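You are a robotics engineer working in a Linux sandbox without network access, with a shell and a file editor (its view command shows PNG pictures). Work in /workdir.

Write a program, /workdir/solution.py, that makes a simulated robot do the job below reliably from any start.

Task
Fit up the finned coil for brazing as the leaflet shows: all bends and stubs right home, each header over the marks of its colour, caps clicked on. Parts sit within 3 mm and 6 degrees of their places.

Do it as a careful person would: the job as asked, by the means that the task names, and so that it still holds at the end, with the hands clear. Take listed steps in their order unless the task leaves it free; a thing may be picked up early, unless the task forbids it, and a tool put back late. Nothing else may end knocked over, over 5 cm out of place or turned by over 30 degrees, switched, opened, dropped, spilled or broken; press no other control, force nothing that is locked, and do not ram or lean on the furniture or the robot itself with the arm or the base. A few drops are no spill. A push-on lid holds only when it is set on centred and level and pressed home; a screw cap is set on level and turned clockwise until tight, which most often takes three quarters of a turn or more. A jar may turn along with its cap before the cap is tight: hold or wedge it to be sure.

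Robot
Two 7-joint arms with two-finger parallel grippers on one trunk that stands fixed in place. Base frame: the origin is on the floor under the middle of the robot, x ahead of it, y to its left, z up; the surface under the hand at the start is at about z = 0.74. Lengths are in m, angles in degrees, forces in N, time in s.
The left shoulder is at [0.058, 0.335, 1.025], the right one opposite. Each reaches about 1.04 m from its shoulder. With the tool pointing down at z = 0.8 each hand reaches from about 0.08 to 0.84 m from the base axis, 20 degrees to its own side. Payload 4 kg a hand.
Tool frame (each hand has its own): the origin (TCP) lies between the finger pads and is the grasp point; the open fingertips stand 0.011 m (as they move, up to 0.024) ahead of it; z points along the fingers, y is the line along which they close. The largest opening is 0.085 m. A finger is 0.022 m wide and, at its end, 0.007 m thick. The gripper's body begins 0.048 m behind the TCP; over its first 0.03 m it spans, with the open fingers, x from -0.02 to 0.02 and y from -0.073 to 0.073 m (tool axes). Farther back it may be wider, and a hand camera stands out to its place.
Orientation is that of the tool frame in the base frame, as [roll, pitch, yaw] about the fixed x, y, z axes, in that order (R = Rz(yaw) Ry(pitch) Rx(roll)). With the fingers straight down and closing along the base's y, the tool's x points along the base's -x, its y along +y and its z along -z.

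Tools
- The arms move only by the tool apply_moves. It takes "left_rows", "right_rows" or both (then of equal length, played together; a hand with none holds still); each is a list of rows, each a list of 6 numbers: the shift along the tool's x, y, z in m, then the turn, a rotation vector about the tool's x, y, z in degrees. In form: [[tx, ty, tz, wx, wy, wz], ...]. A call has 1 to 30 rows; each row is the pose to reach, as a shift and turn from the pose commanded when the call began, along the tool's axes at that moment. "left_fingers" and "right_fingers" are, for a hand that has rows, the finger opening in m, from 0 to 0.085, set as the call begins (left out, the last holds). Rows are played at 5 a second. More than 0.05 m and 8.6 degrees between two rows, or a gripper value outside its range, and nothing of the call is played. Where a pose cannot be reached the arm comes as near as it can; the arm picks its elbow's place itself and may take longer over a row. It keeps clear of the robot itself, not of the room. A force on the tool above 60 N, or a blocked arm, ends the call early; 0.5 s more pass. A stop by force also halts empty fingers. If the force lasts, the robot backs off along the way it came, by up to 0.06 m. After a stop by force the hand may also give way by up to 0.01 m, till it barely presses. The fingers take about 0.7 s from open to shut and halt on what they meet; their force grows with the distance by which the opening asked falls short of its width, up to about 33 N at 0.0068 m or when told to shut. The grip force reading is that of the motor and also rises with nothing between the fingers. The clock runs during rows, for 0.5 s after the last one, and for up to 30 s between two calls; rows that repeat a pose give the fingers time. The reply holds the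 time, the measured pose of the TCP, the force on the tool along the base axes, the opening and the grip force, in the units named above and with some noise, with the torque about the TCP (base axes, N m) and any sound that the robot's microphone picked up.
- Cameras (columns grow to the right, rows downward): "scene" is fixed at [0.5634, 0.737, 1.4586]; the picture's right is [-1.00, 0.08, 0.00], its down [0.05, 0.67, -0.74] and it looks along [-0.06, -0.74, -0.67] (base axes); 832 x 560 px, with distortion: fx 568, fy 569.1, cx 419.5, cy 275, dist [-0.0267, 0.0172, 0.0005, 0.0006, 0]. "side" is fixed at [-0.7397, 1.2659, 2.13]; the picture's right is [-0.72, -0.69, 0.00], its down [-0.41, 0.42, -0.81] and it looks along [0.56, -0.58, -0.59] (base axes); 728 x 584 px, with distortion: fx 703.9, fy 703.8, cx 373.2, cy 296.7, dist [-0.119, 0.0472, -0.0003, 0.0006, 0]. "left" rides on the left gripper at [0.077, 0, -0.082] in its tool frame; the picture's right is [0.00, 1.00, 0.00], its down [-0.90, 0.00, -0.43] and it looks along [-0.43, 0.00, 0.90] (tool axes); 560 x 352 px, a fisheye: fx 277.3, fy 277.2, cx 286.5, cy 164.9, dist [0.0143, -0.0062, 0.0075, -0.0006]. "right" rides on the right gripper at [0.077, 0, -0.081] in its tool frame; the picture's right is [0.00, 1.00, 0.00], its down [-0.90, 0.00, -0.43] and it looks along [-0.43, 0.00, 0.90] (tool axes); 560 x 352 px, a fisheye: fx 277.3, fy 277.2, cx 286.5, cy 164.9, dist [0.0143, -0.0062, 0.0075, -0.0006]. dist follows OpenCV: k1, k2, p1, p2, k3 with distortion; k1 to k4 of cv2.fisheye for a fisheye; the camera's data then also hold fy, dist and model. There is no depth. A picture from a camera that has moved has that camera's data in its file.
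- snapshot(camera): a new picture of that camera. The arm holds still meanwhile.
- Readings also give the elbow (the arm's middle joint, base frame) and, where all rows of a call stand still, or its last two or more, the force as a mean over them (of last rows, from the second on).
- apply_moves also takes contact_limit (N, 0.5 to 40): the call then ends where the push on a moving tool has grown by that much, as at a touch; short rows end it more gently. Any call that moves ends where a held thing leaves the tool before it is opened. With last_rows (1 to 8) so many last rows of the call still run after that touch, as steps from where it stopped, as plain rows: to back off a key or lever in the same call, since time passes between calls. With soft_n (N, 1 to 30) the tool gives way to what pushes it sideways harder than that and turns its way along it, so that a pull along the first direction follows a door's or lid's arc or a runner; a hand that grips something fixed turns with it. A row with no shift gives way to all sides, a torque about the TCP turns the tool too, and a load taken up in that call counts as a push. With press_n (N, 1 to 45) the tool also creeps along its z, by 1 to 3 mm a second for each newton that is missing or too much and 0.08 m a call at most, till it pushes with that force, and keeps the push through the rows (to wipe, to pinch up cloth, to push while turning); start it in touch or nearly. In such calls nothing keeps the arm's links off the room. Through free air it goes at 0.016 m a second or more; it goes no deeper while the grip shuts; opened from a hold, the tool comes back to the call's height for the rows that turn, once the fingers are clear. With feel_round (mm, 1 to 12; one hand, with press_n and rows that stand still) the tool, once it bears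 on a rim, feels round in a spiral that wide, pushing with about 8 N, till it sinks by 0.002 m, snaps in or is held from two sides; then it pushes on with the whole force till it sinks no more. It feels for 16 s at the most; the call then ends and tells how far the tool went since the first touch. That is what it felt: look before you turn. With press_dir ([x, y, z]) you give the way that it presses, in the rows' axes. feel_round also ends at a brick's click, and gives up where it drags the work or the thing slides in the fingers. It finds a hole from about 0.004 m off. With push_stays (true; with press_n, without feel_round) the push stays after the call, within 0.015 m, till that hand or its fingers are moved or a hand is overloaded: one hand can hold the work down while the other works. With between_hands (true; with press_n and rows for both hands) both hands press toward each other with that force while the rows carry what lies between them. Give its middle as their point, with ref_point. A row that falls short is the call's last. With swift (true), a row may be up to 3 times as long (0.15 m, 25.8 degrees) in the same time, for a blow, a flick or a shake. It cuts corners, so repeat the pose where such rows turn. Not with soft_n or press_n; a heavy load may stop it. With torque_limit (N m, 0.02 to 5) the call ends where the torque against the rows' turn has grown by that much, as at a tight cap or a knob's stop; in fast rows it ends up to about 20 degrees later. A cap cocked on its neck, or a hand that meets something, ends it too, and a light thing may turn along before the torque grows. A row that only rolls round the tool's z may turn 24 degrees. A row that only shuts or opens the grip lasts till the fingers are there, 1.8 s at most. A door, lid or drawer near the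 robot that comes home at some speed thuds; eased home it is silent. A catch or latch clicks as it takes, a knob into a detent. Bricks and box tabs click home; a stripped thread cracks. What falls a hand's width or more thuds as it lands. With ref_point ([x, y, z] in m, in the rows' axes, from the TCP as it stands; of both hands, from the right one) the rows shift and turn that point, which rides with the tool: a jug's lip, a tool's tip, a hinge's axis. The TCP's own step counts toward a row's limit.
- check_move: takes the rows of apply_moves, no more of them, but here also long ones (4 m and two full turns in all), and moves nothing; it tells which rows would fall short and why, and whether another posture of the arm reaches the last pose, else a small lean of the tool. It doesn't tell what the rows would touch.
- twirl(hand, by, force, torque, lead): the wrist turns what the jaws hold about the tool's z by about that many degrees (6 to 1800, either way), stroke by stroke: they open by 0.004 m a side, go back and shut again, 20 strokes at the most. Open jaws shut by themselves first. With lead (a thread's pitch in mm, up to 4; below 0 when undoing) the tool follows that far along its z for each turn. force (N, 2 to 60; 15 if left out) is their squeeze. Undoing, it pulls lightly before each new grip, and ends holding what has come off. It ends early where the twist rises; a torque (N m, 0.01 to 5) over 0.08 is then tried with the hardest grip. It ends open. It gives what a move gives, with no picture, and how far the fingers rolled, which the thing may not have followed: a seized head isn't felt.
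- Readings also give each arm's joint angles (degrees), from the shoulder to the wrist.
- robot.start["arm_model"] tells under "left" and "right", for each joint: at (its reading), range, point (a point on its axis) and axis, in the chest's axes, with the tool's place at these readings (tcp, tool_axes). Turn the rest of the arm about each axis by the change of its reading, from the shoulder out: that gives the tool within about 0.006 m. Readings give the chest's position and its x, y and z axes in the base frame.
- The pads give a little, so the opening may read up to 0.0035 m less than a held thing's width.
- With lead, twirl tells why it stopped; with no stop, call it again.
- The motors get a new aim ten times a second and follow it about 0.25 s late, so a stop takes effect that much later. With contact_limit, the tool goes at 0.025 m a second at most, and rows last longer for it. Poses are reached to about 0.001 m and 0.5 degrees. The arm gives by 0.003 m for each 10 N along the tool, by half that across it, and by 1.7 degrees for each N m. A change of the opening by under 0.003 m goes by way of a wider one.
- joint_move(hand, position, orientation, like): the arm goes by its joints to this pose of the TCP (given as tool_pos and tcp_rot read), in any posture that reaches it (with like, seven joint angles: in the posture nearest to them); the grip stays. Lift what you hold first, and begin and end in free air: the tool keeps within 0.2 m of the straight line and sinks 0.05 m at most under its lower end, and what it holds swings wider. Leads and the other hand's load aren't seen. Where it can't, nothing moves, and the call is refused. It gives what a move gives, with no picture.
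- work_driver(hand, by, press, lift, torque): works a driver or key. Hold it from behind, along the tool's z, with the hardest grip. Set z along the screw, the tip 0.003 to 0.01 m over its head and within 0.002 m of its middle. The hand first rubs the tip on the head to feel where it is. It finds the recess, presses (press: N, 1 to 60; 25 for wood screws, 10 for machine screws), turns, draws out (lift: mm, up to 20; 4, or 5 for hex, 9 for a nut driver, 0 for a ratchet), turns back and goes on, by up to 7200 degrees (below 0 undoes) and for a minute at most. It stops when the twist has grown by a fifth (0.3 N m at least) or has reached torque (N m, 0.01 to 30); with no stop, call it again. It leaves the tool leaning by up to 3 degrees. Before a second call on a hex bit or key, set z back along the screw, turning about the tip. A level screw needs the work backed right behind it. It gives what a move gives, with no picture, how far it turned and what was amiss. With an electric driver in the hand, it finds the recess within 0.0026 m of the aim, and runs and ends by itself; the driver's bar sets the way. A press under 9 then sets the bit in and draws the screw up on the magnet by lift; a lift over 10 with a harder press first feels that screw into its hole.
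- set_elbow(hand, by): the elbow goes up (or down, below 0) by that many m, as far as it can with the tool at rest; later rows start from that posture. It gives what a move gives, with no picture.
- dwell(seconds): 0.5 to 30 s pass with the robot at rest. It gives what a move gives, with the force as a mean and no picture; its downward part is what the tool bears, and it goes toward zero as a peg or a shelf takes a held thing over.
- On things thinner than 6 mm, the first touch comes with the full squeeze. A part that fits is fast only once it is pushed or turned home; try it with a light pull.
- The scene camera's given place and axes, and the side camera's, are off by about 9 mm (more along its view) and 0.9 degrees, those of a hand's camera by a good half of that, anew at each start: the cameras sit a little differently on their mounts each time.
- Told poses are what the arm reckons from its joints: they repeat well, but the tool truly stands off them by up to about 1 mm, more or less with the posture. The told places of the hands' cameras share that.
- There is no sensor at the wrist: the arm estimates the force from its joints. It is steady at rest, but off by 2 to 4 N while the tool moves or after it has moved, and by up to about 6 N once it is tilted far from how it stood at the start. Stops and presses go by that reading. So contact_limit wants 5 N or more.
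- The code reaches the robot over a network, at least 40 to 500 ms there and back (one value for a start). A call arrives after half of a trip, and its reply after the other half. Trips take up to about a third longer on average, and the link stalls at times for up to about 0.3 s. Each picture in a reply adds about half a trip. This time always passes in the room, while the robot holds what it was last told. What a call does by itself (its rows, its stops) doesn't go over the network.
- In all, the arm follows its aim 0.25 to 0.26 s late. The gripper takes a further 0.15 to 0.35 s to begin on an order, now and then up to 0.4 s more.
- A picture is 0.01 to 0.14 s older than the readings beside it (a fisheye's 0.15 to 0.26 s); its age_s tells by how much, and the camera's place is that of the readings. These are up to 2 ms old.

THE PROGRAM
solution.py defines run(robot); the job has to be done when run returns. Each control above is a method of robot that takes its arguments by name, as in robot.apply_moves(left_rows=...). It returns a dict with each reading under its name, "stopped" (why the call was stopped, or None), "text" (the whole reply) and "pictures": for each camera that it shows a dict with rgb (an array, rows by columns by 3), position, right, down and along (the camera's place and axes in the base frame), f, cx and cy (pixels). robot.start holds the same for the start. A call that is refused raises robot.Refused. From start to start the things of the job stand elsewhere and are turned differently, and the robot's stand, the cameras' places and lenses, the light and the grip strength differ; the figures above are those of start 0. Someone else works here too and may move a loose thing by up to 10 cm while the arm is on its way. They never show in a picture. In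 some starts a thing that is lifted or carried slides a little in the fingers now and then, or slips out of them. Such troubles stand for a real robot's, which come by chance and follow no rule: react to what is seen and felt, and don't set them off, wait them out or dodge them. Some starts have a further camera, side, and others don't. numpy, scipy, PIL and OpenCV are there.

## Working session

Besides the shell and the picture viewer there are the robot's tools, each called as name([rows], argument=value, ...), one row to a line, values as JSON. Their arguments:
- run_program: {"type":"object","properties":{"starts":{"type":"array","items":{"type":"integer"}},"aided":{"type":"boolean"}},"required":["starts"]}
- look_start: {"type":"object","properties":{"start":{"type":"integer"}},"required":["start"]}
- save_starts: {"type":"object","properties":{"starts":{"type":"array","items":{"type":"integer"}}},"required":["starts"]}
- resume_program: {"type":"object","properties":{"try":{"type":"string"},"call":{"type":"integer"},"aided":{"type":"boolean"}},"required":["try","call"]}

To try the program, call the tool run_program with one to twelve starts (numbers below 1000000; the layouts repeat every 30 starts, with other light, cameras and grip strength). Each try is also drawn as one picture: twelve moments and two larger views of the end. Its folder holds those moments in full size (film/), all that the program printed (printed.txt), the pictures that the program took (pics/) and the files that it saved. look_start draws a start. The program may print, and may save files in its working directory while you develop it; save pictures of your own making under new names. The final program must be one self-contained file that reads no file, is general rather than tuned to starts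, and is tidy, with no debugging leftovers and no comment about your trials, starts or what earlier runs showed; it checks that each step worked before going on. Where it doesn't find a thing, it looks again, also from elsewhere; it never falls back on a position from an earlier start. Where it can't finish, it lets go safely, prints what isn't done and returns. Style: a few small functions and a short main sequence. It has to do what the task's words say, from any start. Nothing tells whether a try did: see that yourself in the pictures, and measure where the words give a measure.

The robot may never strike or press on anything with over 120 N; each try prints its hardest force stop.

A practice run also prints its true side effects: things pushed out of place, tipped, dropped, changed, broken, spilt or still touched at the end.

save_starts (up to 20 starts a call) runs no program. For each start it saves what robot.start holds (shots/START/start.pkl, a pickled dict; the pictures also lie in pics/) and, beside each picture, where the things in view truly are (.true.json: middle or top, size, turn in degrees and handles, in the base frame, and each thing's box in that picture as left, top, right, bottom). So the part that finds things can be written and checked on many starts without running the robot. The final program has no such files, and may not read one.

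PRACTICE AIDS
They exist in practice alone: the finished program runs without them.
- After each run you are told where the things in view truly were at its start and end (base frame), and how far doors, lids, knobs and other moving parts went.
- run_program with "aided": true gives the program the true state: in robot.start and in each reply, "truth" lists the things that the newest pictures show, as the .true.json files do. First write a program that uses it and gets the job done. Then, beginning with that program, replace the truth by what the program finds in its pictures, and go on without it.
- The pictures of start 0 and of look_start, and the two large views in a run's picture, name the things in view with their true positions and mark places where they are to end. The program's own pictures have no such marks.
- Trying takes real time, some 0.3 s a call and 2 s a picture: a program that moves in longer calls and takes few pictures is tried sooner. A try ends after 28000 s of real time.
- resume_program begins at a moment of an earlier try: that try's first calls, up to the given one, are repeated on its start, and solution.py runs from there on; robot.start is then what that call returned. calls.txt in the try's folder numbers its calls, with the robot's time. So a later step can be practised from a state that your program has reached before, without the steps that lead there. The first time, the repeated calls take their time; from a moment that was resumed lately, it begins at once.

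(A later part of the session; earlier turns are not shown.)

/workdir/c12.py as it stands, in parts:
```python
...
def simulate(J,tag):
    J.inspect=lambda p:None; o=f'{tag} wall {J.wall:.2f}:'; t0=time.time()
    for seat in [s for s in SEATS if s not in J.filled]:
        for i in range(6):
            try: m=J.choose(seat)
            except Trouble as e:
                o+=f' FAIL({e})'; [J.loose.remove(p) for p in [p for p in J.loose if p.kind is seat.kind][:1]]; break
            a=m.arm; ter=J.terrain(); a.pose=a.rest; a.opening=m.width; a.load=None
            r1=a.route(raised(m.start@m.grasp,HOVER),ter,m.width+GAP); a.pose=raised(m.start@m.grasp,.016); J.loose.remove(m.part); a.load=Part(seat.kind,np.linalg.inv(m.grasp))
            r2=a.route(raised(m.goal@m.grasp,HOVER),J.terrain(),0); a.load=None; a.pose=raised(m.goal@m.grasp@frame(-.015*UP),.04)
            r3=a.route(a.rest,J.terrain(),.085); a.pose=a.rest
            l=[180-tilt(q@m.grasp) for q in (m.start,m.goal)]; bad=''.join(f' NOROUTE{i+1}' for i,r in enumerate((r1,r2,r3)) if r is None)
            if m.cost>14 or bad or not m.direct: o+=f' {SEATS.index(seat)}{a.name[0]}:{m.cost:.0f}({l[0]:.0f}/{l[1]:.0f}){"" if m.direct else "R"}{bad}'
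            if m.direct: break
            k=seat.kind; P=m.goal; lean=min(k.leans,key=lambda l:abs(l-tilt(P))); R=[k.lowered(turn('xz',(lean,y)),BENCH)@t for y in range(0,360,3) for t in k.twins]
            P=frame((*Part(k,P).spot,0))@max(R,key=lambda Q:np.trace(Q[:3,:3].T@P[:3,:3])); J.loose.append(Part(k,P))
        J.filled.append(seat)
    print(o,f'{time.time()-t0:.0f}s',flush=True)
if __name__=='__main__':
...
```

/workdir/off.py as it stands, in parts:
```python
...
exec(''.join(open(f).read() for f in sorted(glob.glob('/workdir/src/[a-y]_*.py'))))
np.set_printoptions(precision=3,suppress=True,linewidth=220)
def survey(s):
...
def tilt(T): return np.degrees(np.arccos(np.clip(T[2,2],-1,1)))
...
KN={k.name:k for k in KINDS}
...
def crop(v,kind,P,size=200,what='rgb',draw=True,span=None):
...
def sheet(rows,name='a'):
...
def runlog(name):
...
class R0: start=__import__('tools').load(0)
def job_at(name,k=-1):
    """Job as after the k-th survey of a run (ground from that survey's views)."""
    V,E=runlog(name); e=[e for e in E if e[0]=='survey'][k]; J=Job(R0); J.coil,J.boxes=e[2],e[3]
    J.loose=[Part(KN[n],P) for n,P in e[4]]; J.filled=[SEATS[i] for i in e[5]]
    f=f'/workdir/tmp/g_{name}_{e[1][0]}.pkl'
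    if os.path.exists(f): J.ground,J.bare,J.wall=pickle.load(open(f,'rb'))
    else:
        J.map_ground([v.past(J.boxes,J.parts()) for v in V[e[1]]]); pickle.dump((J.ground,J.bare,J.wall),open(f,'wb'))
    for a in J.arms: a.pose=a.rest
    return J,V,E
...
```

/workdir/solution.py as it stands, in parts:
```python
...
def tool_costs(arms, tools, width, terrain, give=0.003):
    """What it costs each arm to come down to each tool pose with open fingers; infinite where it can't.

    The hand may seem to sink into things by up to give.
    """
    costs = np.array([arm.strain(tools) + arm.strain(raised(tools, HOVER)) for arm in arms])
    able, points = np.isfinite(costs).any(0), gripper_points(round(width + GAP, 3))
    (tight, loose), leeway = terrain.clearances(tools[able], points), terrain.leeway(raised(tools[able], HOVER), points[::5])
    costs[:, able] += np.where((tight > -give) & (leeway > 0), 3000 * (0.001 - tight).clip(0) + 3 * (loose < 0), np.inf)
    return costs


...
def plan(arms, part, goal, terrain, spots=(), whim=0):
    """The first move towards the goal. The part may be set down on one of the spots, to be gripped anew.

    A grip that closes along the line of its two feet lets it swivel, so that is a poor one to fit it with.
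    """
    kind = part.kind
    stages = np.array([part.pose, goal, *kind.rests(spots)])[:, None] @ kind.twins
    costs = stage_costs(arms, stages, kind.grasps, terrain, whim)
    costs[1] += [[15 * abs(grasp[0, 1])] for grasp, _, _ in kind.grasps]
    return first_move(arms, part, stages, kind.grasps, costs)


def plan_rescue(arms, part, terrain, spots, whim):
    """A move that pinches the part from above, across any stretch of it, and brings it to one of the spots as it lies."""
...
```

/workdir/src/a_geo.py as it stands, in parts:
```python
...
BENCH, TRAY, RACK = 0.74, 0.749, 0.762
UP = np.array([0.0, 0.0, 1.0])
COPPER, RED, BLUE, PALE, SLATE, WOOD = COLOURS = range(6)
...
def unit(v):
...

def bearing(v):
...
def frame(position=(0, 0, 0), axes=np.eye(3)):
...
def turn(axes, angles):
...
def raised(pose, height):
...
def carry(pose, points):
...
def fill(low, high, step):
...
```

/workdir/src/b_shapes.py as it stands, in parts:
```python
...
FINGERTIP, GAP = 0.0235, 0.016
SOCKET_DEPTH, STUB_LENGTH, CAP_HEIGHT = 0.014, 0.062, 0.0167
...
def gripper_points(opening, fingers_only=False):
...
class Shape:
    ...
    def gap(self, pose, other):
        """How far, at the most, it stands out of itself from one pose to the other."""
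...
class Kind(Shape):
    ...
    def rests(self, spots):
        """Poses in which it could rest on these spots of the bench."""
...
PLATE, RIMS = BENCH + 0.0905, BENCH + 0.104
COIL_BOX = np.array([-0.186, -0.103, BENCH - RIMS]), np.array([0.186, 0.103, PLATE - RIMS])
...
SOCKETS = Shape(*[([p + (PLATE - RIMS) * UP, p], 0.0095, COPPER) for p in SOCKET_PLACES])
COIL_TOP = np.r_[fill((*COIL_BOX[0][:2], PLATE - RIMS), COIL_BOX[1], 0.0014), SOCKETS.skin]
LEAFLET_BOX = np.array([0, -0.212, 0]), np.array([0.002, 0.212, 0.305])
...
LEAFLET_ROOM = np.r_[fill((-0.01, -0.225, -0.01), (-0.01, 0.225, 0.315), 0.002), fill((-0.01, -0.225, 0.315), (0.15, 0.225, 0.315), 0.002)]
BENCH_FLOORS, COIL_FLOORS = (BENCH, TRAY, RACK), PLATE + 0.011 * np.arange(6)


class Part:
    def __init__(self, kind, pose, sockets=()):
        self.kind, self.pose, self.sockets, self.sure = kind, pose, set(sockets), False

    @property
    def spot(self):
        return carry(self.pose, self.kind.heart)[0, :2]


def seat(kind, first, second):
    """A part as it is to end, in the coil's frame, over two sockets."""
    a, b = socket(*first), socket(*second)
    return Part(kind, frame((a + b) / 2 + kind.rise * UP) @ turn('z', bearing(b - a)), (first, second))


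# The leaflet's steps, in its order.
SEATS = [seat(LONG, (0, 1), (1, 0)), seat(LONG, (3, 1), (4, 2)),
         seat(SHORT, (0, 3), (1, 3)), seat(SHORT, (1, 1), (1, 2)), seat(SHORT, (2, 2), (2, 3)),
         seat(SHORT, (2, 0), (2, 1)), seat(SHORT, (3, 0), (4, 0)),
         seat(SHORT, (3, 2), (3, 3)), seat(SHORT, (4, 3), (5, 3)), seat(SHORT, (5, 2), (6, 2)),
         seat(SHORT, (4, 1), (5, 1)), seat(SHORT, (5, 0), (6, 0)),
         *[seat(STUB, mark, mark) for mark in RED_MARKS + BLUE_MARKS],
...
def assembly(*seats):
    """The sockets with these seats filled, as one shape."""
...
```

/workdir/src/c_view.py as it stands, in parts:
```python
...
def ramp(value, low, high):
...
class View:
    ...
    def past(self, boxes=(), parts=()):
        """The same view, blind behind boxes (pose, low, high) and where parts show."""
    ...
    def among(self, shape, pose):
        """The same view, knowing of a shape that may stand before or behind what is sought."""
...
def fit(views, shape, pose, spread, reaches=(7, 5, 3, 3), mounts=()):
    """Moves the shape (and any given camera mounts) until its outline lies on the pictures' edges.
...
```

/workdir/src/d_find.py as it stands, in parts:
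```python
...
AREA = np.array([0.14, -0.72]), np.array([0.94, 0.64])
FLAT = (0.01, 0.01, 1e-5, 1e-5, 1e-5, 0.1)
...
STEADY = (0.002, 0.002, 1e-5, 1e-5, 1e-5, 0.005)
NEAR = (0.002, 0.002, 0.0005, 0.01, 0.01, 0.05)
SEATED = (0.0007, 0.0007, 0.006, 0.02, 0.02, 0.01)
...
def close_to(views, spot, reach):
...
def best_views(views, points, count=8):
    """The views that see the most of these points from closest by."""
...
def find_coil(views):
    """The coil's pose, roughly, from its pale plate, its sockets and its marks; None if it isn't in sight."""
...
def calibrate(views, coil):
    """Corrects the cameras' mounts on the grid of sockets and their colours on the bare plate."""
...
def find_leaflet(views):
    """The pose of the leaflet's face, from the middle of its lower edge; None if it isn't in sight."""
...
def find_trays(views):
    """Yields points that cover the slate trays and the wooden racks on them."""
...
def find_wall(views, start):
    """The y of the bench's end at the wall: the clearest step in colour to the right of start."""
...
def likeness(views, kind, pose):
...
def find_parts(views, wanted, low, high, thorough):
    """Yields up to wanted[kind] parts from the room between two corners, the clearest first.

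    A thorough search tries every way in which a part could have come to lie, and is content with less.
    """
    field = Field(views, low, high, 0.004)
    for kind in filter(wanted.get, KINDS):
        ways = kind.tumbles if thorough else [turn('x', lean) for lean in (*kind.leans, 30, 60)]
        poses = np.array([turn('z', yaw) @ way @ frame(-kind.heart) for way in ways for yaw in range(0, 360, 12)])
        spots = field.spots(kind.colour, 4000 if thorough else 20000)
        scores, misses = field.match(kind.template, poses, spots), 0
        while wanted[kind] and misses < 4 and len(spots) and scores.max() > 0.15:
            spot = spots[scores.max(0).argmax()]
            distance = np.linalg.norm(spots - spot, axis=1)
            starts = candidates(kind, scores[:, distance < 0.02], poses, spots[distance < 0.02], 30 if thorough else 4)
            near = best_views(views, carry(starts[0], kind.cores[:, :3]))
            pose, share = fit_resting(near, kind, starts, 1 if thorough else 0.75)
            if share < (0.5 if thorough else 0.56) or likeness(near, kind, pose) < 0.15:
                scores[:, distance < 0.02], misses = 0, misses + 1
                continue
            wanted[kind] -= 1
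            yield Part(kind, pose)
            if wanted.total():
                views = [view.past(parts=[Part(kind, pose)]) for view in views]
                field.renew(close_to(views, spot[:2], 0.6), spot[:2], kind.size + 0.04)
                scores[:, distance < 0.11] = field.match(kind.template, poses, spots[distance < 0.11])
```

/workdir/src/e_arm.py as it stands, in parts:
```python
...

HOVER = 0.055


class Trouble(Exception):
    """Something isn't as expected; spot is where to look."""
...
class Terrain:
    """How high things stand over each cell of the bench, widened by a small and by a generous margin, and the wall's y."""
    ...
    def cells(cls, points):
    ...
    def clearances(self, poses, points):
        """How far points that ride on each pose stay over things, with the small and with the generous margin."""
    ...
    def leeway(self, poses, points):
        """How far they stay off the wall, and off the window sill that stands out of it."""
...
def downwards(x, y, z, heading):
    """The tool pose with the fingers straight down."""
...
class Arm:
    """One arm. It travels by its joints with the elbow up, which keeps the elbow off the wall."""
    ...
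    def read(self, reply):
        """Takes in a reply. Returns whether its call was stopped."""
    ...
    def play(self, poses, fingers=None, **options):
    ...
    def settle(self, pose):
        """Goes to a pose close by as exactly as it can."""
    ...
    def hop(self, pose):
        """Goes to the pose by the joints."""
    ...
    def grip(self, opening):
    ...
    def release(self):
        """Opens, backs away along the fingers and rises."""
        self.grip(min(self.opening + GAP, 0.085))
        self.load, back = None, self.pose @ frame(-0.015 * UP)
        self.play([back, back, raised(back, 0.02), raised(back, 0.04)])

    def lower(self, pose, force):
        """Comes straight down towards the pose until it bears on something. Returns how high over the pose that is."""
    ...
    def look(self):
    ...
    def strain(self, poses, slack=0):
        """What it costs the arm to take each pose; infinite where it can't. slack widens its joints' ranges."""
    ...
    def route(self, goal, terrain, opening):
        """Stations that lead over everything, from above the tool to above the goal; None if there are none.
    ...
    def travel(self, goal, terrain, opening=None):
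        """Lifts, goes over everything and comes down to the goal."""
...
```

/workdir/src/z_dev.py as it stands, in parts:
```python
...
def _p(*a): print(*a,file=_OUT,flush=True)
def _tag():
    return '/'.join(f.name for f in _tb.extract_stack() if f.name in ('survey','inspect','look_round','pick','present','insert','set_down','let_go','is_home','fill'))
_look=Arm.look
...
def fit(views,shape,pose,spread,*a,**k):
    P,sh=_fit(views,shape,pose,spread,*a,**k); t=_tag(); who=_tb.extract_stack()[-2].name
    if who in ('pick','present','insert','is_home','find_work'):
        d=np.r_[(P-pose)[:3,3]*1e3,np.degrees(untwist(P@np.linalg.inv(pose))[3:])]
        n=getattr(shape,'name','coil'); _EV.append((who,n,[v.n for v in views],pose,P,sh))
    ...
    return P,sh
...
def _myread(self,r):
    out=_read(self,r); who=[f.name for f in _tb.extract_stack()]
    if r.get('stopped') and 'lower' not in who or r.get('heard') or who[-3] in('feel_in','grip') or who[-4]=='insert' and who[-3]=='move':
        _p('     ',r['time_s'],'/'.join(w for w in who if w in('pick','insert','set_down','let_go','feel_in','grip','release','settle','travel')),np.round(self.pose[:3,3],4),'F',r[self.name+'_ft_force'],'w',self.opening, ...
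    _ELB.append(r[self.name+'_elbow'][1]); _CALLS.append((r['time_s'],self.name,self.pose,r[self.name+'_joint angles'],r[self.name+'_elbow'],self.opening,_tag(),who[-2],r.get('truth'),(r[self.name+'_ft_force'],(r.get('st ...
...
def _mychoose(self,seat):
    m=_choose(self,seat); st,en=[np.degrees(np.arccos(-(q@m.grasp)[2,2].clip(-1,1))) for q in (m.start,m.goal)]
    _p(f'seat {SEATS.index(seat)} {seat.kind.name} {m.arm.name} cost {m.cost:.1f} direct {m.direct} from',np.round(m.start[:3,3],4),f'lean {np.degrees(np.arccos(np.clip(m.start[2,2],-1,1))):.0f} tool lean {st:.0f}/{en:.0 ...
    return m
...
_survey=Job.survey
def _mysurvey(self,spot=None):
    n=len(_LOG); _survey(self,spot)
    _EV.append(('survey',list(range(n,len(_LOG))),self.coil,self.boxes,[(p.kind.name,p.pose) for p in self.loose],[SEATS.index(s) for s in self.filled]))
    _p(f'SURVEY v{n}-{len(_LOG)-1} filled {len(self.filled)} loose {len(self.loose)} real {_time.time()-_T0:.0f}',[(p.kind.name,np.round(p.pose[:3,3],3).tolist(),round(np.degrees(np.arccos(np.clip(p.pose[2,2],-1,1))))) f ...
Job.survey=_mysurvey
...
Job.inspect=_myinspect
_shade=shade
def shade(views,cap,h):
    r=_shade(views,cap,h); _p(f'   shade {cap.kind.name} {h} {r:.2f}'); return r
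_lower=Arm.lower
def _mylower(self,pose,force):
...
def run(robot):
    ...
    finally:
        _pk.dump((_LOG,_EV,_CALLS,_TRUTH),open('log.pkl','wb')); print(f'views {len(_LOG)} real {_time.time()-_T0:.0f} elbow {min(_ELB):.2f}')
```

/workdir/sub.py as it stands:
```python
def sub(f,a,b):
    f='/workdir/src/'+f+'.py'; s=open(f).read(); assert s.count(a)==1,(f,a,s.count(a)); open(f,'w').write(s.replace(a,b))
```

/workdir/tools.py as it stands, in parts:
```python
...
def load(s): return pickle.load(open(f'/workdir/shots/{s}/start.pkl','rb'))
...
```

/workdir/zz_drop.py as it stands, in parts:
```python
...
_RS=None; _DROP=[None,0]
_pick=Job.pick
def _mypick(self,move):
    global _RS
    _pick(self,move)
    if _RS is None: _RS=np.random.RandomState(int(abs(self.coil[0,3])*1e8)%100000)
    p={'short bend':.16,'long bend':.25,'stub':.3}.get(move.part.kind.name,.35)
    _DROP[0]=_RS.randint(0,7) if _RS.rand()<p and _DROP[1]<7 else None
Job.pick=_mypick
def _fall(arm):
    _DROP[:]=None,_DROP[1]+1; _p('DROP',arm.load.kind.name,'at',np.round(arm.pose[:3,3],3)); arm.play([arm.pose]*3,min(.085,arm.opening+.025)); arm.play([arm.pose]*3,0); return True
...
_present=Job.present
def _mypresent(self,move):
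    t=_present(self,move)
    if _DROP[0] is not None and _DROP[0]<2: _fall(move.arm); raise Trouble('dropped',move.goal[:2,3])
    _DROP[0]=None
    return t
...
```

```bash
cd /workdir; python - <<'E'
from sub import sub
sub('d_find',"scores.max() > 0.15:","scores.max() > 0.1:")
sub('d_find',"likeness(near, kind, pose) < 0.15:","likeness(near, kind, pose) < 0.1:")
sub('d_find',"            yield Part(kind, pose)\n","            yield Part(kind, pose, sure=share > 0.6 and pose[2, 2] > 0.9999 and kind.colour == COPPER)\n")
sub('b_shapes',"BENCH_FLOORS, COIL_FLOORS = (BENCH, TRAY, RACK), PLATE + 0.011 * np.arange(6)\n","")
s=open('src/b_shapes.py').read()
a=s.index('class Part:'); b=s.index('def seat(')
s=s[:a]+'''class Part:
    """A part at some pose. seat is the seat that it fills; sure tells that the pose needs no closer look."""

    def __init__(self, kind, pose, seat=None, sure=False):
        self.kind, self.pose, self.seat, self.sure = kind, pose, seat, sure

    @property
    def heart(self):
        return carry(self.pose, self.kind.heart)[0]

    def covers(self, other):
        """Whether it is in the way of lifting the other."""
        way = carry(other.pose, other.kind.cores[:, :3]) + np.arange(0.02, 0.07, 0.005)[:, None, None] * UP
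        return other is not self and self.kind.distance(carry(np.linalg.inv(self.pose), way)).min() < 0.002


'''+s[b:]
s=s.replace("@ turn('z', bearing(b - a)), (first, second))","@ turn('z', bearing(b - a)))")
open('src/b_shapes.py','w').write(s)
sub('e_arm',"HOVER = 0.055\n","HOVER, BACK_OFF = 0.055, frame(-0.03 * UP)\n")
sub('e_arm',"""        self.load, back = None, self.pose @ frame(-0.015 * UP)
        self.play([back, back, raised(back, 0.02), raised(back, 0.04)])""","""        self.load, back = None, self.pose @ BACK_OFF
        self.play([self.pose @ frame(-0.012 * UP), back, back, raised(back, 0.012), raised(back, 0.03)])""")
sub('f_plan',"terrain.leeway(raised(tools[able], HOVER), points[::5])","terrain.leeway(raised(tools[able] @ BACK_OFF, 0.03), points[::5])")
sub('f_plan',"""    kind = part.kind
    stages = np.array([part.pose, goal,""","""    kind = part.kind
    stages = np.array([part.pose, goal,""")
E
cat > src/g_job.py <<'E'


# ---------------------------------------------------------------- the job

# Where the right hand looks from (x, y, heading); the left one mirrors it.
SURVEY = ((0.25, -0.08, -60), (0.28, -0.28, -60), (0.45, -0.30, -60), (0.50, -0.05, -20), (0.60, -0.10, -120), (0.45, -0.30, -120),
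          (0.65, -0.20, -150), (0.65, -0.30, -195), (0.55, 0.0, -210), (0.60, -0.30, -245), (0.45, -0.30, -270), (0.32, -0.15, -190))
ROUNDS = 14


def feel_in(arm, home):
    """Lowers the held part onto its seat. Returns whether it has sunk past the rims.

    A part that stops high may have missed or may have slid in the fingers, so the rims' height is then felt with the part itself.
    """
    rims, height = SOCKET_DEPTH, arm.lower(home, 10)
    if height > SOCKET_DEPTH / 2:
        rims = max(height, arm.lower(home @ frame((0, 0.008, 0)), 8))
        arm.lower(home, 10)
    for reach in (6, 11, None):
        if arm.pose[2, 3] < home[2, 3] + rims - SOCKET_DEPTH / 2 or arm.clicked:
            return True
        if reach:
            arm.play([arm.pose] * 4, press_n=12, press_dir=(-arm.pose[2, :3]).tolist(), feel_round=reach)
    return False


def push_home(arm, kind):
    """Pushes the gripped part right down. Returns whether that is done, which for a cap takes a click."""
    for force in (20, 32):
        arm.move(raised(arm.pose, -force / 1000), 0.002, contact_limit=force)
        if kind.colour == COPPER or arm.clicked:
            return True
    return False


class Job:
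    """What is known of the bench, and the steps that work on it."""

    def __init__(self, robot):
        self.arms = Arm(robot, 'right', -1), Arm(robot, 'left', 1)
        self.ground, self.wall, self.bare = 1.0, -0.45, np.zeros((0, 2))
        self.coil, self.boxes, self.parts, self.round = None, [], [], 0

    @property
    def filled(self):
        return [part.seat for part in self.parts if part.seat]

    @property
    def empty(self):
        return [seat for seat in SEATS if seat not in self.filled]

    def in_seat(self, seat):
        return Part(seat.kind, self.coil @ seat.pose, seat, sure=True)

    def covered(self, part):
        return any(other.covers(part) for other in self.parts)

    def terrain(self, but=None):
        if self.coil is None:
            return Terrain(self.ground, self.wall)
        solids = [carry(part.pose, part.kind.skin) for part in self.parts if part is not but]
        return Terrain(self.ground, self.wall, [carry(self.coil, COIL_TOP), *solids])

    def screened(self, views, but=None):
        """The views, blind wherever something known shows."""
        known = [Part(SOCKETS, self.coil)] + [part for part in self.parts if part is not but]
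        return [view.past(self.boxes, known) for view in views]

    def stand_by(self):
        """Takes both arms from wherever they stand, high over the bench, to their resting places."""
        for arm in self.arms:
            arm.move(raised(arm.pose, 1.12 - arm.pose[2, 3]))
            arm.hop(arm.rest)

    def park(self, but=None):
        for arm in self.arms:
            if arm is not but and np.linalg.norm(arm.pose - arm.rest) > 0.05:
                arm.travel(arm.rest, self.terrain(), 0.085)

    def look_from(self, arm, choices):
        """Yields a view for each list of poses, from the first of them that the arm can take."""
        self.park(but=arm)
        terrain = self.terrain()
        for poses in map(np.array, choices):
            poses[:, 2, 3] += np.maximum(0, 0.03 - terrain.clearances(poses, gripper_points(0.085))[1])
            able = np.isfinite(arm.strain(poses, 3)) & (poses[:, 2, 3] < 1.1) & (terrain.leeway(poses, gripper_points(0.085)) > 0)
            for pose in poses[able]:
                if arm.route(pose, terrain, 0.085) is not None:
                    arm.travel(pose, terrain, 0.085)
                    yield arm.look()
                    break

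    def look_round(self, point):
        """Views of a point from all sides."""
        leans = sorted(itertools.product((0, -15, 15, -30, 30), repeat=2), key=np.linalg.norm)
        return list(self.look_from(self.arms[int(point[1] > 0)], [
            [frame(point) @ turn('xy', lean) @ downwards(0, 0, 0.11, heading) @ frame((0.03, 0, 0)) @ turn('y', -10) for lean in leans]
            for heading in range(36, 360, 72)]))

    def survey(self, place=None):
        """Looks over the whole bench, and closely at the place, and finds everything anew."""
        views = []
        if self.coil is None:
            self.stand_by()
        for arm in self.arms:
            stops = SURVEY + np.random.uniform(-1, 1, (len(SURVEY), 3)) * (0.02, 0.02, 10) * min(self.round, 2)
            views += self.look_from(arm, [[downwards(x, y, 1.05, heading)] for x, y, heading in stops * (1, -arm.side, -arm.side)])
        if place is not None:
            views += self.look_round(np.r_[place[:2], RIMS])
        self.find_work(views)
        self.check_seats([view.past(self.boxes) for view in views])
        wanted = collections.Counter(seat.kind for seat in SEATS) - collections.Counter(part.kind for part in self.parts)
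        for top, thorough in ((PLATE, False), (RIMS + 0.1, True)):
            if wanted.total():
                self.parts += find_parts(self.screened(views), wanted, (*AREA[0], BENCH), (*AREA[1], top), thorough)
        self.map_ground(self.screened(views))

    def find_work(self, views):
        coil = find_coil(views)
        if coil is None:
            raise Trouble('the coil is not in sight')
        if self.coil is None:
            calibrate(views, coil)
        self.coil = fit(close_to(views, coil[:2, 3], 0.3), assembly(*self.filled), coil, FLAT, (8, 6, 4, 3, 3))[0]
        self.boxes = [(self.coil, *COIL_BOX)]
        leaflet = find_leaflet([view.past(self.boxes) for view in views])
        if leaflet is None:
            raise Trouble('the leaflet is not in sight')
        self.boxes.append((leaflet, *LEAFLET_BOX))

    def home_share(self, views, seat):
        """The share of a part's outline that shows in the seat; none if the part stands off it."""
        pose, others = self.coil @ seat.pose, assembly(*[other for other in self.filled if other is not seat])
        views = [view.among(others, self.coil) for view in close_to(views, pose[:2, 3], 0.3)]
        found, share = fit(views, seat.kind, pose, SEATED, (5, 3, 3))
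        return share if seat.kind.gap(pose, found) < 0.004 else 0

    def check_seats(self, views):
        """Keeps the fitted parts that are still home, and notes a part that has fallen into the next seat."""
        self.parts = [self.in_seat(seat) for seat in self.filled]
        for part in self.parts[::-1]:
            if not self.covered(part) and self.home_share(views, part.seat) < 0.35:
                self.parts.remove(part)
        self.parts += [Part(seat.kind, self.coil @ seat.pose, sure=True) for seat in self.empty[:1] if self.home_share(views, seat) > 0.65]

    def map_ground(self, views):
        """Maps the trays, the leaflet, the wall, and spots that are sure to lie on the bench."""
        trays, leaflet = list(find_trays(views)), carry(self.boxes[1][0], LEAFLET_ROOM)
        known = np.vstack([*trays, carry(self.coil, COIL_TOP), leaflet[leaflet[:, 2] < TRAY]])[:, :2]
        self.wall = find_wall(views, min(known[:, 1].min() - 0.02, -0.42))
        self.ground = Terrain(BENCH, self.wall, [*trays, leaflet]).heights
        self.bare = fill((known[:, 0].min() + 0.04, self.wall + 0.12), known.max(0) - 0.05, 0.01)

    def free_spots(self, part):
        """Spots of the bench, well apart, with room for the part; two in easy reach of each arm."""
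        room = ndimage.distance_transform_edt(self.terrain(but=part).heights < BENCH + 0.001)[Terrain.cells(self.bare)] * Terrain.CELL
        roomy, spots = room > np.linalg.norm((part.kind.skin - part.kind.heart)[:, :2], axis=1).max() + 0.006, []
        for arm in self.arms * 2:
            worth = 2 * roomy + 10 * room.clip(0, 0.1) - ramp(np.linalg.norm(self.bare - arm.shoulder[:2], axis=1), 0.58, 0.72)
            spots.append(self.bare[(worth - sum(np.linalg.norm(self.bare - spot, axis=1) < 0.12 for spot in spots)).argmax()])
        return spots

    def inspect(self, part):
        """Finds a loose part anew from close by."""
        views = self.screened(self.look_round(part.heart), but=part)
        low = np.maximum(part.heart - 0.09, (-1, -1, BENCH))
        found = list(find_parts(views, collections.Counter([part.kind]), low, part.heart + (0.09, 0.09, 0.06), True))
        if not found:
            raise Trouble(f'a {part.kind.name} is not where it was', part.heart)
        part.pose, part.sure = found[0].pose, True

    def plan_for(self, part, seat):
        """The first move of the part to the seat or, failing that, to a free spot."""
        if not part.sure:
            self.inspect(part)
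        goal, terrain, spots, whim = self.coil @ seat.pose, self.terrain(but=part), self.free_spots(part), min(self.round, 4)
        if part.kind is seat.kind and not part.seat:
            for stops, limit in (((), 24), (spots, 70)):
                move = plan(self.arms, part, goal, terrain, stops, whim)
                if move.cost < limit:
                    return move
        return plan_rescue(self.arms, part, terrain, spots, whim)

    def choose(self, seat):
        """The next move towards filling the seat. Parts astray on the coil go first; what is in a part's way is moved aside."""
        goal, loose = self.coil @ seat.pose, [part for part in self.parts if not part.seat]
        parts = [part for part in loose if part.heart[2] > PLATE] or [part for part in loose if part.kind is seat.kind]
        if not parts:
            raise Trouble(f'no loose {seat.kind.name} is in sight', self.coil[:2, 3] + np.random.uniform(-0.22, 0.22, 2))
        first = min(parts, key=lambda part: (self.covered(part), plan(self.arms, part, goal, self.terrain(but=part)).cost))
        movable = loose + [part for part in self.parts if part.seat and part.kind.colour == COPPER and not self.covered(part)]
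        distance = {part: np.linalg.norm(part.heart - first.heart) for part in movable}
        for part in sorted((p for p in movable if distance[p] < 0.1), key=lambda p: (self.covered(p), not p.covers(first), distance[p])):
            move = self.plan_for(part, seat)
            if np.isfinite(move.cost):
                return move
        raise Trouble(f'no grip leads the {first.kind.name} to its place', first.heart)

    def take_hold(self, move):
        """Grips the part where it lies. Returns it, with its pose in the tool's frame."""
        arm, part = move.arm, move.part
        self.park(but=arm)
        closing = (move.start @ move.grasp)[:3, 1]
        back = unit(UP - closing[2] * closing)
        arm.travel(frame(HOVER * back) @ move.start @ move.grasp, self.terrain(), move.width + GAP)
        pose, share = fit(self.screened([arm.look()], but=part), part.kind, move.start, NEAR, (8, 5, 3, 3))
        if share < 0.45 or part.kind.gap(pose, move.start) > 0.006:
            raise Trouble(f'a {part.kind.name} is not where it was', part.heart)
        arm.settle(frame(0.035 * back) @ pose @ move.grasp)
        arm.move(pose @ move.grasp, 0.005, contact_limit=8)
        arm.grip(0)
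        if not -0.0035 < arm.opening - move.width < 0.006:
            raise Trouble(f'the fingers missed the {part.kind.name}', part.heart)
        held = Part(part.kind, np.linalg.inv(arm.pose) @ pose)
        held.pose[1, 3], arm.clicked = np.linalg.inv(move.grasp)[1, 3], False
        return held

    def present(self, move, held):
        """Lifts the held part and carries it over its goal. Returns the tool's pose at that goal."""
        arm, tool = move.arm, move.goal @ np.linalg.inv(held.pose)
        if arm.move(raised(arm.pose, 0.016), 0.004, contact_limit=14):
            raise Trouble(f'the {held.kind.name} does not come up', move.part.heart)
        self.parts.remove(move.part)
        arm.load = held
        arm.travel(raised(tool, HOVER), self.terrain())
        if arm.opening < move.width - 0.0035:
            raise Trouble(f'the {held.kind.name} slipped out', move.goal[:3, 3])
        return tool

    def set_down(self, arm, tool):
        arm.lower(tool, 6)
        self.parts.append(Part(arm.load.kind, arm.pose @ arm.load.pose))
        arm.release()

    def insert(self, arm, home):
        """Takes a last look at the coil, puts the held part in and pushes it home."""
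        kind, view = arm.load.kind, arm.look().past(parts=[Part(arm.load.kind, arm.pose @ arm.load.pose)])
        coil, share = fit([view], assembly(*self.filled), self.coil, STEADY, (8, 5, 3, 3))
        if share < 0.3:
            raise Trouble('the coil is not where it was')
        if not (feel_in(arm, coil @ np.linalg.inv(self.coil) @ home) and push_home(arm, kind)):
            raise Trouble(f'the {kind.name} does not go home', home[:3, 3])

    def fill_next(self):
        """Fills the first empty seat, by way of as many moves as that takes."""
        for _ in range(8):
            seat = self.empty[0]
            move = self.choose(seat)
            held = self.take_hold(move)
            if not move.direct:
                self.set_down(move.arm, self.present(move, held))
                continue
            if seat.kind.gap(move.goal, move.start) < 0.003:
                push_home(move.arm, seat.kind)
                self.parts.remove(move.part)
            else:
                self.insert(move.arm, self.present(move, held))
            self.parts.append(self.in_seat(seat))
            return move.arm.release()
        raise Trouble(f'the {seat.kind.name} does not come to rest as it should')

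    def let_go(self):
        """Sets down whatever a hand still holds, on a free spot."""
        for arm in self.arms:
            if arm.load and arm.opening > 0.005:
                terrain, stops = self.terrain(), np.array(arm.load.kind.rests(self.free_spots(arm.load)))[:, None] @ arm.load.kind.twins
                tools = stops.reshape(-1, 4, 4) @ np.linalg.inv(arm.load.pose)
                tool = tools[(tool_costs([arm], tools, arm.opening, terrain)[0] + 5 * tools[:, 2, 2] - 5 * abs(stops[..., 2, 2].ravel())).argmin()]
                arm.travel(raised(tool, HOVER), terrain)
                self.set_down(arm, tool)
            elif arm.shut:
                arm.release()


def run(robot):
    job, place = Job(robot), None
    for job.round in range(ROUNDS):
        try:
            job.let_go()
            job.survey(place)
            if not job.empty:
                break
            for _ in job.empty:
                job.fill_next()
            place = None
        except (Trouble, robot.Refused) as trouble:
            print('Looking again:', trouble)
            place = getattr(trouble, 'place', None)
    for step in (job.let_go, job.park):
        with contextlib.suppress(Trouble, robot.Refused):
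            step()
    missing = collections.Counter(seat.kind.name for seat in job.empty)
    print(f'Not fitted: {dict(missing)}' if missing else 'All parts are home.')
E
python - <<'E'
import sys; sys.path.insert(0,'/workdir')
from sub import sub
sub('e_arm','''    """Something isn't as expected; spot is where to look."""

    def __init__(self, message, spot=None):
        super().__init__(message)
        self.spot = spot''','''    """Something isn't as expected; place is where to look."""

    def __init__(self, message, place=None):
        super().__init__(message)
        self.place = place''')
sub('e_arm',"or lost its load', self.pose[:2, 3])","or lost its load', self.pose[:3, 3])")
E
grep -n "\.spot\b" src/*.py *.py | head -20
```

```text
c11.py:6:        k=p.kind; near=[v.past(sc,[q for q in F if q is not p]) for v in close_to(V,p.spot)]
c12.py:17:            P=frame((*Part(k,P).spot,0))@max(R,key=lambda Q:np.trace(Q[:3,:3].T@P[:3,:3])); J.loose.append(Part(k,P))
c14.py:12:            print(s,k.name,p.spot,'wall',round(J.wall,3),'spots',np.round(J.free_spots(p),2).tolist())
c18.py:12:print(list(find_parts(vs,collections.Counter([BLUE_HEADER]),Part(BLUE_HEADER,P).spot+((-.08,),(.08,)),BENCH_FLOORS)))
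c19.py:7:print([(p.kind.name,p.spot) for p in J.loose])
c27.py:5:        q=min([q for q in old if q.kind is p.kind],key=lambda q:np.linalg.norm(q.spot-p.spot)); g=p.kind.gap(p.pose,q.pose)
c29.py:10:    print([(n,carry(P,KN[n].heart)[0]) for n,P in pickle.load(open(f'tmp/oldparts/parts{s}.pkl','rb')) if min(np.linalg.norm(p.spot-Part(KN[n],P).spot) for p in F)>.012])
solution.py:647:        self.spot = spot
solution.py:997:        views = [view.past(self.boxes, self.parts(but=part)) for view in self.look_round(part.spot, height)]
solution.py:999:        found = list(find_parts(views, collections.Counter([part.kind]), part.spot + ((-0.08,), (0.08,)), floors))
solution.py:1001:            raise Trouble(f'a {part.kind.name} is not where it was', part.spot)
solution.py:1021:            raise Trouble(f'no grip leads the {part.kind.name} to its place', part.spot)
solution.py:1033:            raise Trouble(f'a {part.kind.name} is not where it was', part.spot)
solution.py:1040:            raise Trouble(f'the fingers missed the {part.kind.name}', part.spot)
solution.py:1042:            raise Trouble(f'the {part.kind.name} does not come up', part.spot)
```

```bash
cd /workdir; python - <<'E'
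s=open('src/z_dev.py').read()
s=s.replace("('survey','inspect','look_round','pick','present','insert','set_down','let_go','is_home','fill')","('survey','inspect','look_round','take_hold','present','insert','set_down','let_go','home_share')")
s=s.replace("('pick','present','insert','is_home','find_work')","('take_hold','insert','home_share','find_work')")
s=s.replace("who[-4]=='insert' and who[-3]=='move'","who[-4]=='push_home'")
s=s.replace("w in('pick','insert','set_down'","w in('take_hold','present','push_home','insert','set_down'")
s=s.replace("_p(f'seat {SEATS.index(seat)} {seat.kind.name} ","_p(f'seat {SEATS.index(seat)} {m.part.kind.name}{\" FITTED\" if m.part.seat else \"\"} ")
s=s.replace("def _mysurvey(self,spot=None):\n    n=len(_LOG); _survey(self,spot)","def _mysurvey(self,spot=None):\n    n=len(_LOG); _survey(self,spot); self.loose=[p for p in self.parts if not p.seat]")
s=s.replace("if p.pose[2,2]<.999 or len(self.loose)<4]","if p.pose[2,2]<.999 or len(self.loose)<4 or not p.sure]")
a=s.index('_shade=shade'); b=s.index('_lower=Arm.lower'); s=s[:a]+s[b:]
s=s.replace("print(f'views {len(_LOG)} real {_time.time()-_T0:.0f} elbow {min(_ELB):.2f}')","print(f'views {len(_LOG)} real {_time.time()-_T0:.0f} cpu {_time.process_time():.0f} mem {__import__(\"resource\").getrusage(0).ru_maxrss//1024} elbow {min(_ELB):.2f}')")
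open('src/z_dev.py','w').write(s)
s=open('off.py').read()
s=s.replace("np.set_printoptions","Part.spot=property(lambda p:p.heart[:2])\nnp.set_printoptions",1)
s=s.replace("J.loose=[Part(KN[n],P) for n,P in e[4]]; J.filled=[SEATS[i] for i in e[5]]","J.parts=[J.in_seat(SEATS[i]) for i in e[5]]+[Part(KN[n],P,sure=True) for n,P in e[4]]")
s=s.replace("J.map_ground([v.past(J.boxes,J.parts()) for v in V[e[1]]])","J.map_ground(J.screened(V[e[1]]))")
open('off.py','w').write(s)
s=open('zz_drop.py').read()
s=s.replace('''_pick=Job.pick
def _mypick(self,move):
    global _RS
    _pick(self,move)''','''_pick=Job.take_hold
def _mypick(self,move):
    global _RS
    held=_pick(self,move)''').replace("else None\nJob.pick=_mypick","else None\n    return held\nJob.take_hold=_mypick")
s=s.replace("def _mypresent(self,move):\n    t=_present(self,move)","def _mypresent(self,move,held):\n    t=_present(self,move,held)").replace("move.goal[:2,3]","move.goal[:3,3]")
open('zz_drop.py','w').write(s)
E
cat > c31.py <<'E'
from off import *
# redo surveys of a run offline: run:k ...  (k = survey index or v<first view>)
rows=[]
for a in sys.argv[1:]:
    name,k=a.split(':'); V,E=runlog(name); S=[e for e in E if e[0]=='survey']; k=[e[1][0] for e in S].index(int(k[1:])) if k[0]=='v' else int(k); e=S[k]
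    J=Job(R0); J.coil,J.boxes=e[2],e[3]; J.parts=[J.in_seat(SEATS[i]) for i in e[5]]; views=V[e[1]]; t0=time.time()
    J.check_seats([v.past(J.boxes) for v in views]); wanted=collections.Counter(s.kind for s in SEATS)-collections.Counter(p.kind for p in J.parts); n=[len(J.parts)]
    for top,th in ((PLATE,False),(RIMS+.1,True)):
        if wanted.total(): J.parts+=find_parts(J.screened(views),wanted,(*AREA[0],BENCH),(*AREA[1],top),th)
        n.append(len(J.parts))
    print(a,f'filled {len(e[5])} old loose {len(e[4])} ->',n,f'{time.time()-t0:.0f}s',[(p.kind.name,p.heart.round(3).tolist(),round(tilt(p.pose)),J.covered(p)) for p in J.parts if not p.seat and (not p.sure or J.covered(p) or p.heart[2]>PLATE) and not('cap' in p.kind.name and abs(p.heart[2]-.769)<.004)],flush=True)
    for p in J.parts:
        if not p.seat and p.kind.colour==COPPER and (tilt(p.pose)>15 or p.heart[2]>PLATE):
            r=[crop(v,p.kind,p.pose,size=200) for v in best_views([v.past(J.boxes) for v in views],carry(p.pose,p.kind.cores[:,:3]),3)]; cv2.putText(r[0],a[4:],(2,12),0,.45,(255,255,0),1); rows.append(r)
rows=[sum(rows[i:i+2],[]) for i in range(0,len(rows),2)]
if rows: sheet(rows)
E
for s in 5 18 11 12; do echo == $s; grep -c . runs/018_start$s/dev.txt; grep SURVEY runs/018_start$s/dev.txt | cut -c1-200; ls runs/018_start$s/log.pkl; done
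```

```text
== 5
280
SURVEY v0-22 filled 0 loose 20 real 305 [('blue header', [0.646, -0.269, 0.746], 6)]
SURVEY v46-74 filled 11 loose 9 real 1268 [('blue header', [0.646, -0.27, 0.746], 6), ('short bend', [0.482, 0.025, 0.838], 90)]
SURVEY v80-108 filled 11 loose 9 real 1556 [('blue header', [0.646, -0.27, 0.746], 5), ('short bend', [0.482, 0.025, 0.838], 90)]
SURVEY v114-141 filled 11 loose 9 real 2120 [('blue header', [0.646, -0.27, 0.746], 6), ('short bend', [0.482, 0.025, 0.838], 90)]
SURVEY v147-175 filled 11 loose 9 real 2745 [('blue header', [0.646, -0.27, 0.746], 6), ('short bend', [0.482, 0.025, 0.838], 90)]
SURVEY v181-209 filled 11 loose 9 real 3085 [('blue header', [0.646, -0.269, 0.746], 6), ('short bend', [0.482, 0.025, 0.838], 90)]
SURVEY v215-243 filled 11 loose 9 real 3427 [('blue header', [0.646, -0.27, 0.746], 6), ('short bend', [0.482, 0.025, 0.838], 90)]
SURVEY v249-277 filled 11 loose 9 real 3753 [('blue header', [0.646, -0.27, 0.746], 6), ('short bend', [0.482, 0.025, 0.839], 90)]
SURVEY v283-311 filled 11 loose 9 real 4063 [('blue header', [0.646, -0.27, 0.746], 6), ('short bend', [0.482, 0.025, 0.838], 90)]
SURVEY v317-345 filled 11 loose 9 real 4358 [('blue header', [0.646, -0.27, 0.746], 6), ('short bend', [0.482, 0.025, 0.838], 90)]
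SURVEY v351-379 filled 11 loose 9 real 4640 [('blue header', [0.646, -0.27, 0.746], 6), ('short bend', [0.482, 0.024, 0.838], 90)]
SURVEY v385-413 filled 11 loose 9 real 4918 [('blue header', [0.646, -0.269, 0.746], 6), ('short bend', [0.482, 0.025, 0.838], 90)]
SURVEY v419-446 filled 11 loose 9 real 5188 [('blue header', [0.646, -0.27, 0.746], 6), ('short bend', [0.482, 0.025, 0.838], 90)]
SURVEY v452-480 filled 11 loose 9 real 5437 [('blue header', [0.646, -0.27, 0.746], 5), ('short bend', [0.482, 0.025, 0.838], 90)]
runs/018_start5/log.pkl
== 18
272
SURVEY v0-22 filled 0 loose 20 real 494 [('blue header', [0.637, -0.357, 0.746], 7)]
SURVEY v36-64 filled 6 loose 14 real 1045 [('blue header', [0.637, -0.357, 0.746], 8), ('red cap', [0.321, -0.453, 0.742], 23)]
SURVEY v74-102 filled 10 loose 9 real 1478 [('blue header', [0.637, -0.357, 0.746], 7)]
SURVEY v111-139 filled 11 loose 8 real 2097 [('blue header', [0.637, -0.357, 0.746], 8), ('stub', [0.451, -0.57, 0.74], 5), ('stub', [0.366, -0.582, 0.739], 7), ('red cap', [0.321, -0.453, 0.741], 23)
SURVEY v140-168 filled 11 loose 8 real 2677 [('blue header', [0.637, -0.357, 0.747], 8)]
SURVEY v169-197 filled 11 loose 8 real 2950 [('blue header', [0.638, -0.357, 0.746], 8), ('red cap', [0.32, -0.454, 0.741], 19)]
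SURVEY v198-226 filled 11 loose 8 real 3248 [('blue header', [0.637, -0.357, 0.746], 7)]
SURVEY v227-255 filled 11 loose 8 real 3495 [('blue header', [0.637, -0.357, 0.746], 7)]
SURVEY v256-284 filled 11 loose 8 real 3770 [('blue header', [0.637, -0.357, 0.746], 8)]
SURVEY v285-313 filled 11 loose 8 real 4046 [('blue header', [0.637, -0.357, 0.746], 7)]
SURVEY v314-342 filled 11 loose 8 real 4275 [('blue header', [0.637, -0.357, 0.746], 7), ('stub', [0.368, -0.584, 0.739], 7)]
SURVEY v343-370 filled 11 loose 8 real 4481 [('blue header', [0.637, -0.357, 0.746], 8)]
SURVEY v371-399 filled 11 loose 8 real 4730 [('blue header', [0.637, -0.357, 0.746], 7), ('red cap', [0.322, -0.455, 0.741], 17)]
SURVEY v400-428 filled 11 loose 8 real 4973 [('blue header', [0.637, -0.357, 0.746], 7)]
runs/018_start18/log.pkl
== 11
114
SURVEY v0-22 filled 0 loose 20 real 483 [('blue header', [0.632, -0.172, 0.746], 6)]
SURVEY v28-56 filled 2 loose 18 real 912 [('blue header', [0.632, -0.172, 0.746], 6)]
SURVEY v62-90 filled 4 loose 16 real 1270 [('blue header', [0.632, -0.172, 0.746], 6), ('short bend', [0.621, 0.372, 0.751], 10), ('short bend', [0.624, 0.388, 0.779], 113)]
SURVEY v98-126 filled 7 loose 13 real 1933 [('blue header', [0.632, -0.172, 0.746], 6), ('short bend', [0.621, 0.371, 0.751], 10), ('short bend', [0.505, 0.4, 0.769], 90), ('short bend', [0.621, 0.386
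== 12
360
SURVEY v0-22 filled 0 loose 20 real 322 [('blue header', [0.631, -0.17, 0.759], 99), ('stub', [0.329, -0.386, 0.748], 90), ('stub', [0.523, -0.447, 0.745], 84)]
SURVEY v26-54 filled 1 loose 19 real 774 [('blue header', [0.632, -0.17, 0.759], 99), ('long bend', [0.446, -0.274, 0.758], 73), ('stub', [0.524, -0.384, 0.747], 90), ('stub', [0.329, -0.387, 0.747], 
SURVEY v67-95 filled 1 loose 19 real 1172 [('blue header', [0.632, -0.17, 0.759], 99), ('long bend', [0.555, -0.512, 0.747], 90), ('stub', [0.329, -0.386, 0.748], 90), ('stub', [0.524, -0.384, 0.748],
SURVEY v131-154 filled 1 loose 19 real 2051 [('blue header', [0.631, -0.17, 0.759], 99), ('long bend', [0.446, -0.475, 0.748], 90), ('stub', [0.329, -0.387, 0.748], 90), ('stub', [0.524, -0.384, 0.748
SURVEY v167-195 filled 1 loose 19 real 2765 [('blue header', [0.632, -0.17, 0.759], 99), ('long bend', [0.61, -0.529, 0.747], 90), ('stub', [0.329, -0.386, 0.748], 90), ('stub', [0.524, -0.384, 0.748]
SURVEY v202-230 filled 1 loose 19 real 3099 [('blue header', [0.632, -0.17, 0.759], 99), ('long bend', [0.49, -0.482, 0.747], 90), ('stub', [0.531, -0.383, 0.748], 90), ('stub', [0.329, -0.386, 0.748]
SURVEY v237-265 filled 1 loose 19 real 3451 [('blue header', [0.632, -0.17, 0.759], 99), ('long bend', [0.413, -0.46, 0.747], 90), ('stub', [0.531, -0.383, 0.748], 90), ('stub', [0.328, -0.386, 0.748]
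SURVEY v284-312 filled 1 loose 19 real 3929 [('blue header', [0.632, -0.17, 0.759], 99), ('long bend', [0.651, -0.419, 0.747], 90), ('stub', [0.531, -0.383, 0.748], 90), ('stub', [0.329, -0.386, 0.748
SURVEY v331-359 filled 1 loose 19 real 4355 [('blue header', [0.632, -0.17, 0.759], 99), ('long bend', [0.591, -0.429, 0.747], 90), ('stub', [0.495, -0.383, 0.748], 90), ('stub', [0.328, -0.386, 0.748
SURVEY v396-419 filled 1 loose 19 real 4954 [('blue header', [0.632, -0.17, 0.759], 99), ('long bend', [0.616, -0.452, 0.748], 90), ('stub', [0.329, -0.387, 0.747], 90), ('stub', [0.495, -0.384, 0.747
SURVEY v426-454 filled 1 loose 19 real 5236 [('blue header', [0.632, -0.17, 0.759], 99), ('long bend', [0.642, -0.427, 0.748], 90), ('stub', [0.495, -0.384, 0.748], 90), ('stub', [0.329, -0.386, 0.748
SURVEY v491-514 filled 1 loose 19 real 5758 [('blue header', [0.631, -0.17, 0.759], 99), ('long bend', [0.619, -0.459, 0.747], 90), ('stub', [0.329, -0.386, 0.748], 90), ('stub', [0.495, -0.384, 0.748
SURVEY v551-574 filled 1 loose 19 real 6279 [('blue header', [0.632, -0.17, 0.759], 99), ('long bend', [0.592, -0.452, 0.747], 90), ('stub', [0.495, -0.384, 0.748], 90), ('stub', [0.329, -0.387, 0.747
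SURVEY v611-634 filled 1 loose 19 real 6817 [('blue header', [0.631, -0.17, 0.76], 99), ('long bend', [0.637, -0.47, 0.748], 90), ('stub', [0.327, -0.448, 0.745], 85), ('stub', [0.495, -0.384, 0.748],
runs/018_start12/log.pklls: cannot access 'runs/018_start11/log.pkl': No such file or directory
```

```bash
cd /workdir; timeout 570 python c31.py 018_start5:1 018_start18:v74 018_start18:v111 018_start18:v140 018_start12:1 018_start2:1 018_start2:2 018_start7:1 018_start7:2 018_start16:1 018_start16:2 018_start15:1 2>&1 | cut -c1-420
```

```text
018_start5:1 filled 11 old loose 9 -> [11, 19, 20] 24s [('blue header', [0.647, -0.271, 0.776], 5, True), ('short bend', [0.695, -0.323, 0.792], 8, True), ('red cap', [0.324, -0.396, 0.749], 0, False), ('stub', [0.455, -0.005, 0.831], 70, False)]
018_start18:v74 filled 10 old loose 9 -> [10, 18, 20] 25s [('blue header', [0.638, -0.352, 0.777], 7, False), ('red cap', [0.32, -0.456, 0.748], 0, False), ('short bend', [0.478, 0.027, 0.847], 135, False), ('short bend', [0.444, 0.12, 0.876], 0, False)]
018_start18:v111 filled 11 old loose 8 -> [11, 19, 20] 22s [('blue header', [0.638, -0.352, 0.777], 8, False), ('red cap', [0.32, -0.456, 0.748], 95, False), ('short bend', [0.478, 0.027, 0.847], 135, False)]
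018_start18:v140 filled 11 old loose 8 -> [11, 19, 20] 21s [('blue header', [0.638, -0.352, 0.777], 8, False), ('red cap', [0.32, -0.456, 0.748], 0, False), ('short bend', [0.478, 0.027, 0.847], 135, False)]
018_start12:1 filled 1 old loose 19 -> [1, 20, 20] 15s [('blue header', [0.662, -0.164, 0.754], 99, False), ('long bend', [0.455, -0.231, 0.772], 72, False), ('stub', [0.328, -0.418, 0.747], 90, False), ('stub', [0.524, -0.416, 0.747], 90, False), ('red cap', [0.282, -0.331, 0.748], 0, False)]
018_start2:1 filled 12 old loose 8 -> [12, 20, 20] 16s [('stub', [0.609, -0.467, 0.747], 90, False), ('stub', [0.673, -0.182, 0.748], 90, False), ('red cap', [0.324, -0.403, 0.749], 0, False)]
018_start2:2 filled 12 old loose 8 -> [12, 20, 20] 14s [('stub', [0.608, -0.466, 0.748], 90, False), ('stub', [0.673, -0.182, 0.748], 90, False), ('red cap', [0.324, -0.403, 0.748], 0, False)]
018_start7:1 filled 0 old loose 20 -> [0, 19, 20] 27s [('stub', [0.734, -0.377, 0.749], 90, False), ('red cap', [0.39, -0.428, 0.748], 0, False), ('long bend', [0.546, -0.004, 0.876], 0, False)]
018_start7:2 filled 3 old loose 17 -> [4, 20, 20] 11s [('short bend', [0.542, 0.127, 0.875], 0, False), ('stub', [0.734, -0.377, 0.749], 90, False), ('red cap', [0.39, -0.428, 0.749], 0, False)]
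018_start16:1 filled 5 old loose 15 -> [5, 19, 20] 21s [('short bend', [0.394, 0.092, 0.882], 10, False)]
018_start16:2 filled 18 old loose 2 -> [18, 20, 20] 11s [('red cap', [0.496, -0.27, 0.759], 88, False)]
018_start15:1 filled 0 old loose 20 -> [1, 20, 20] 15s [('long bend', [0.469, 0.22, 0.876], 0, False), ('red cap', [0.333, -0.266, 0.751], 0, False)]
```

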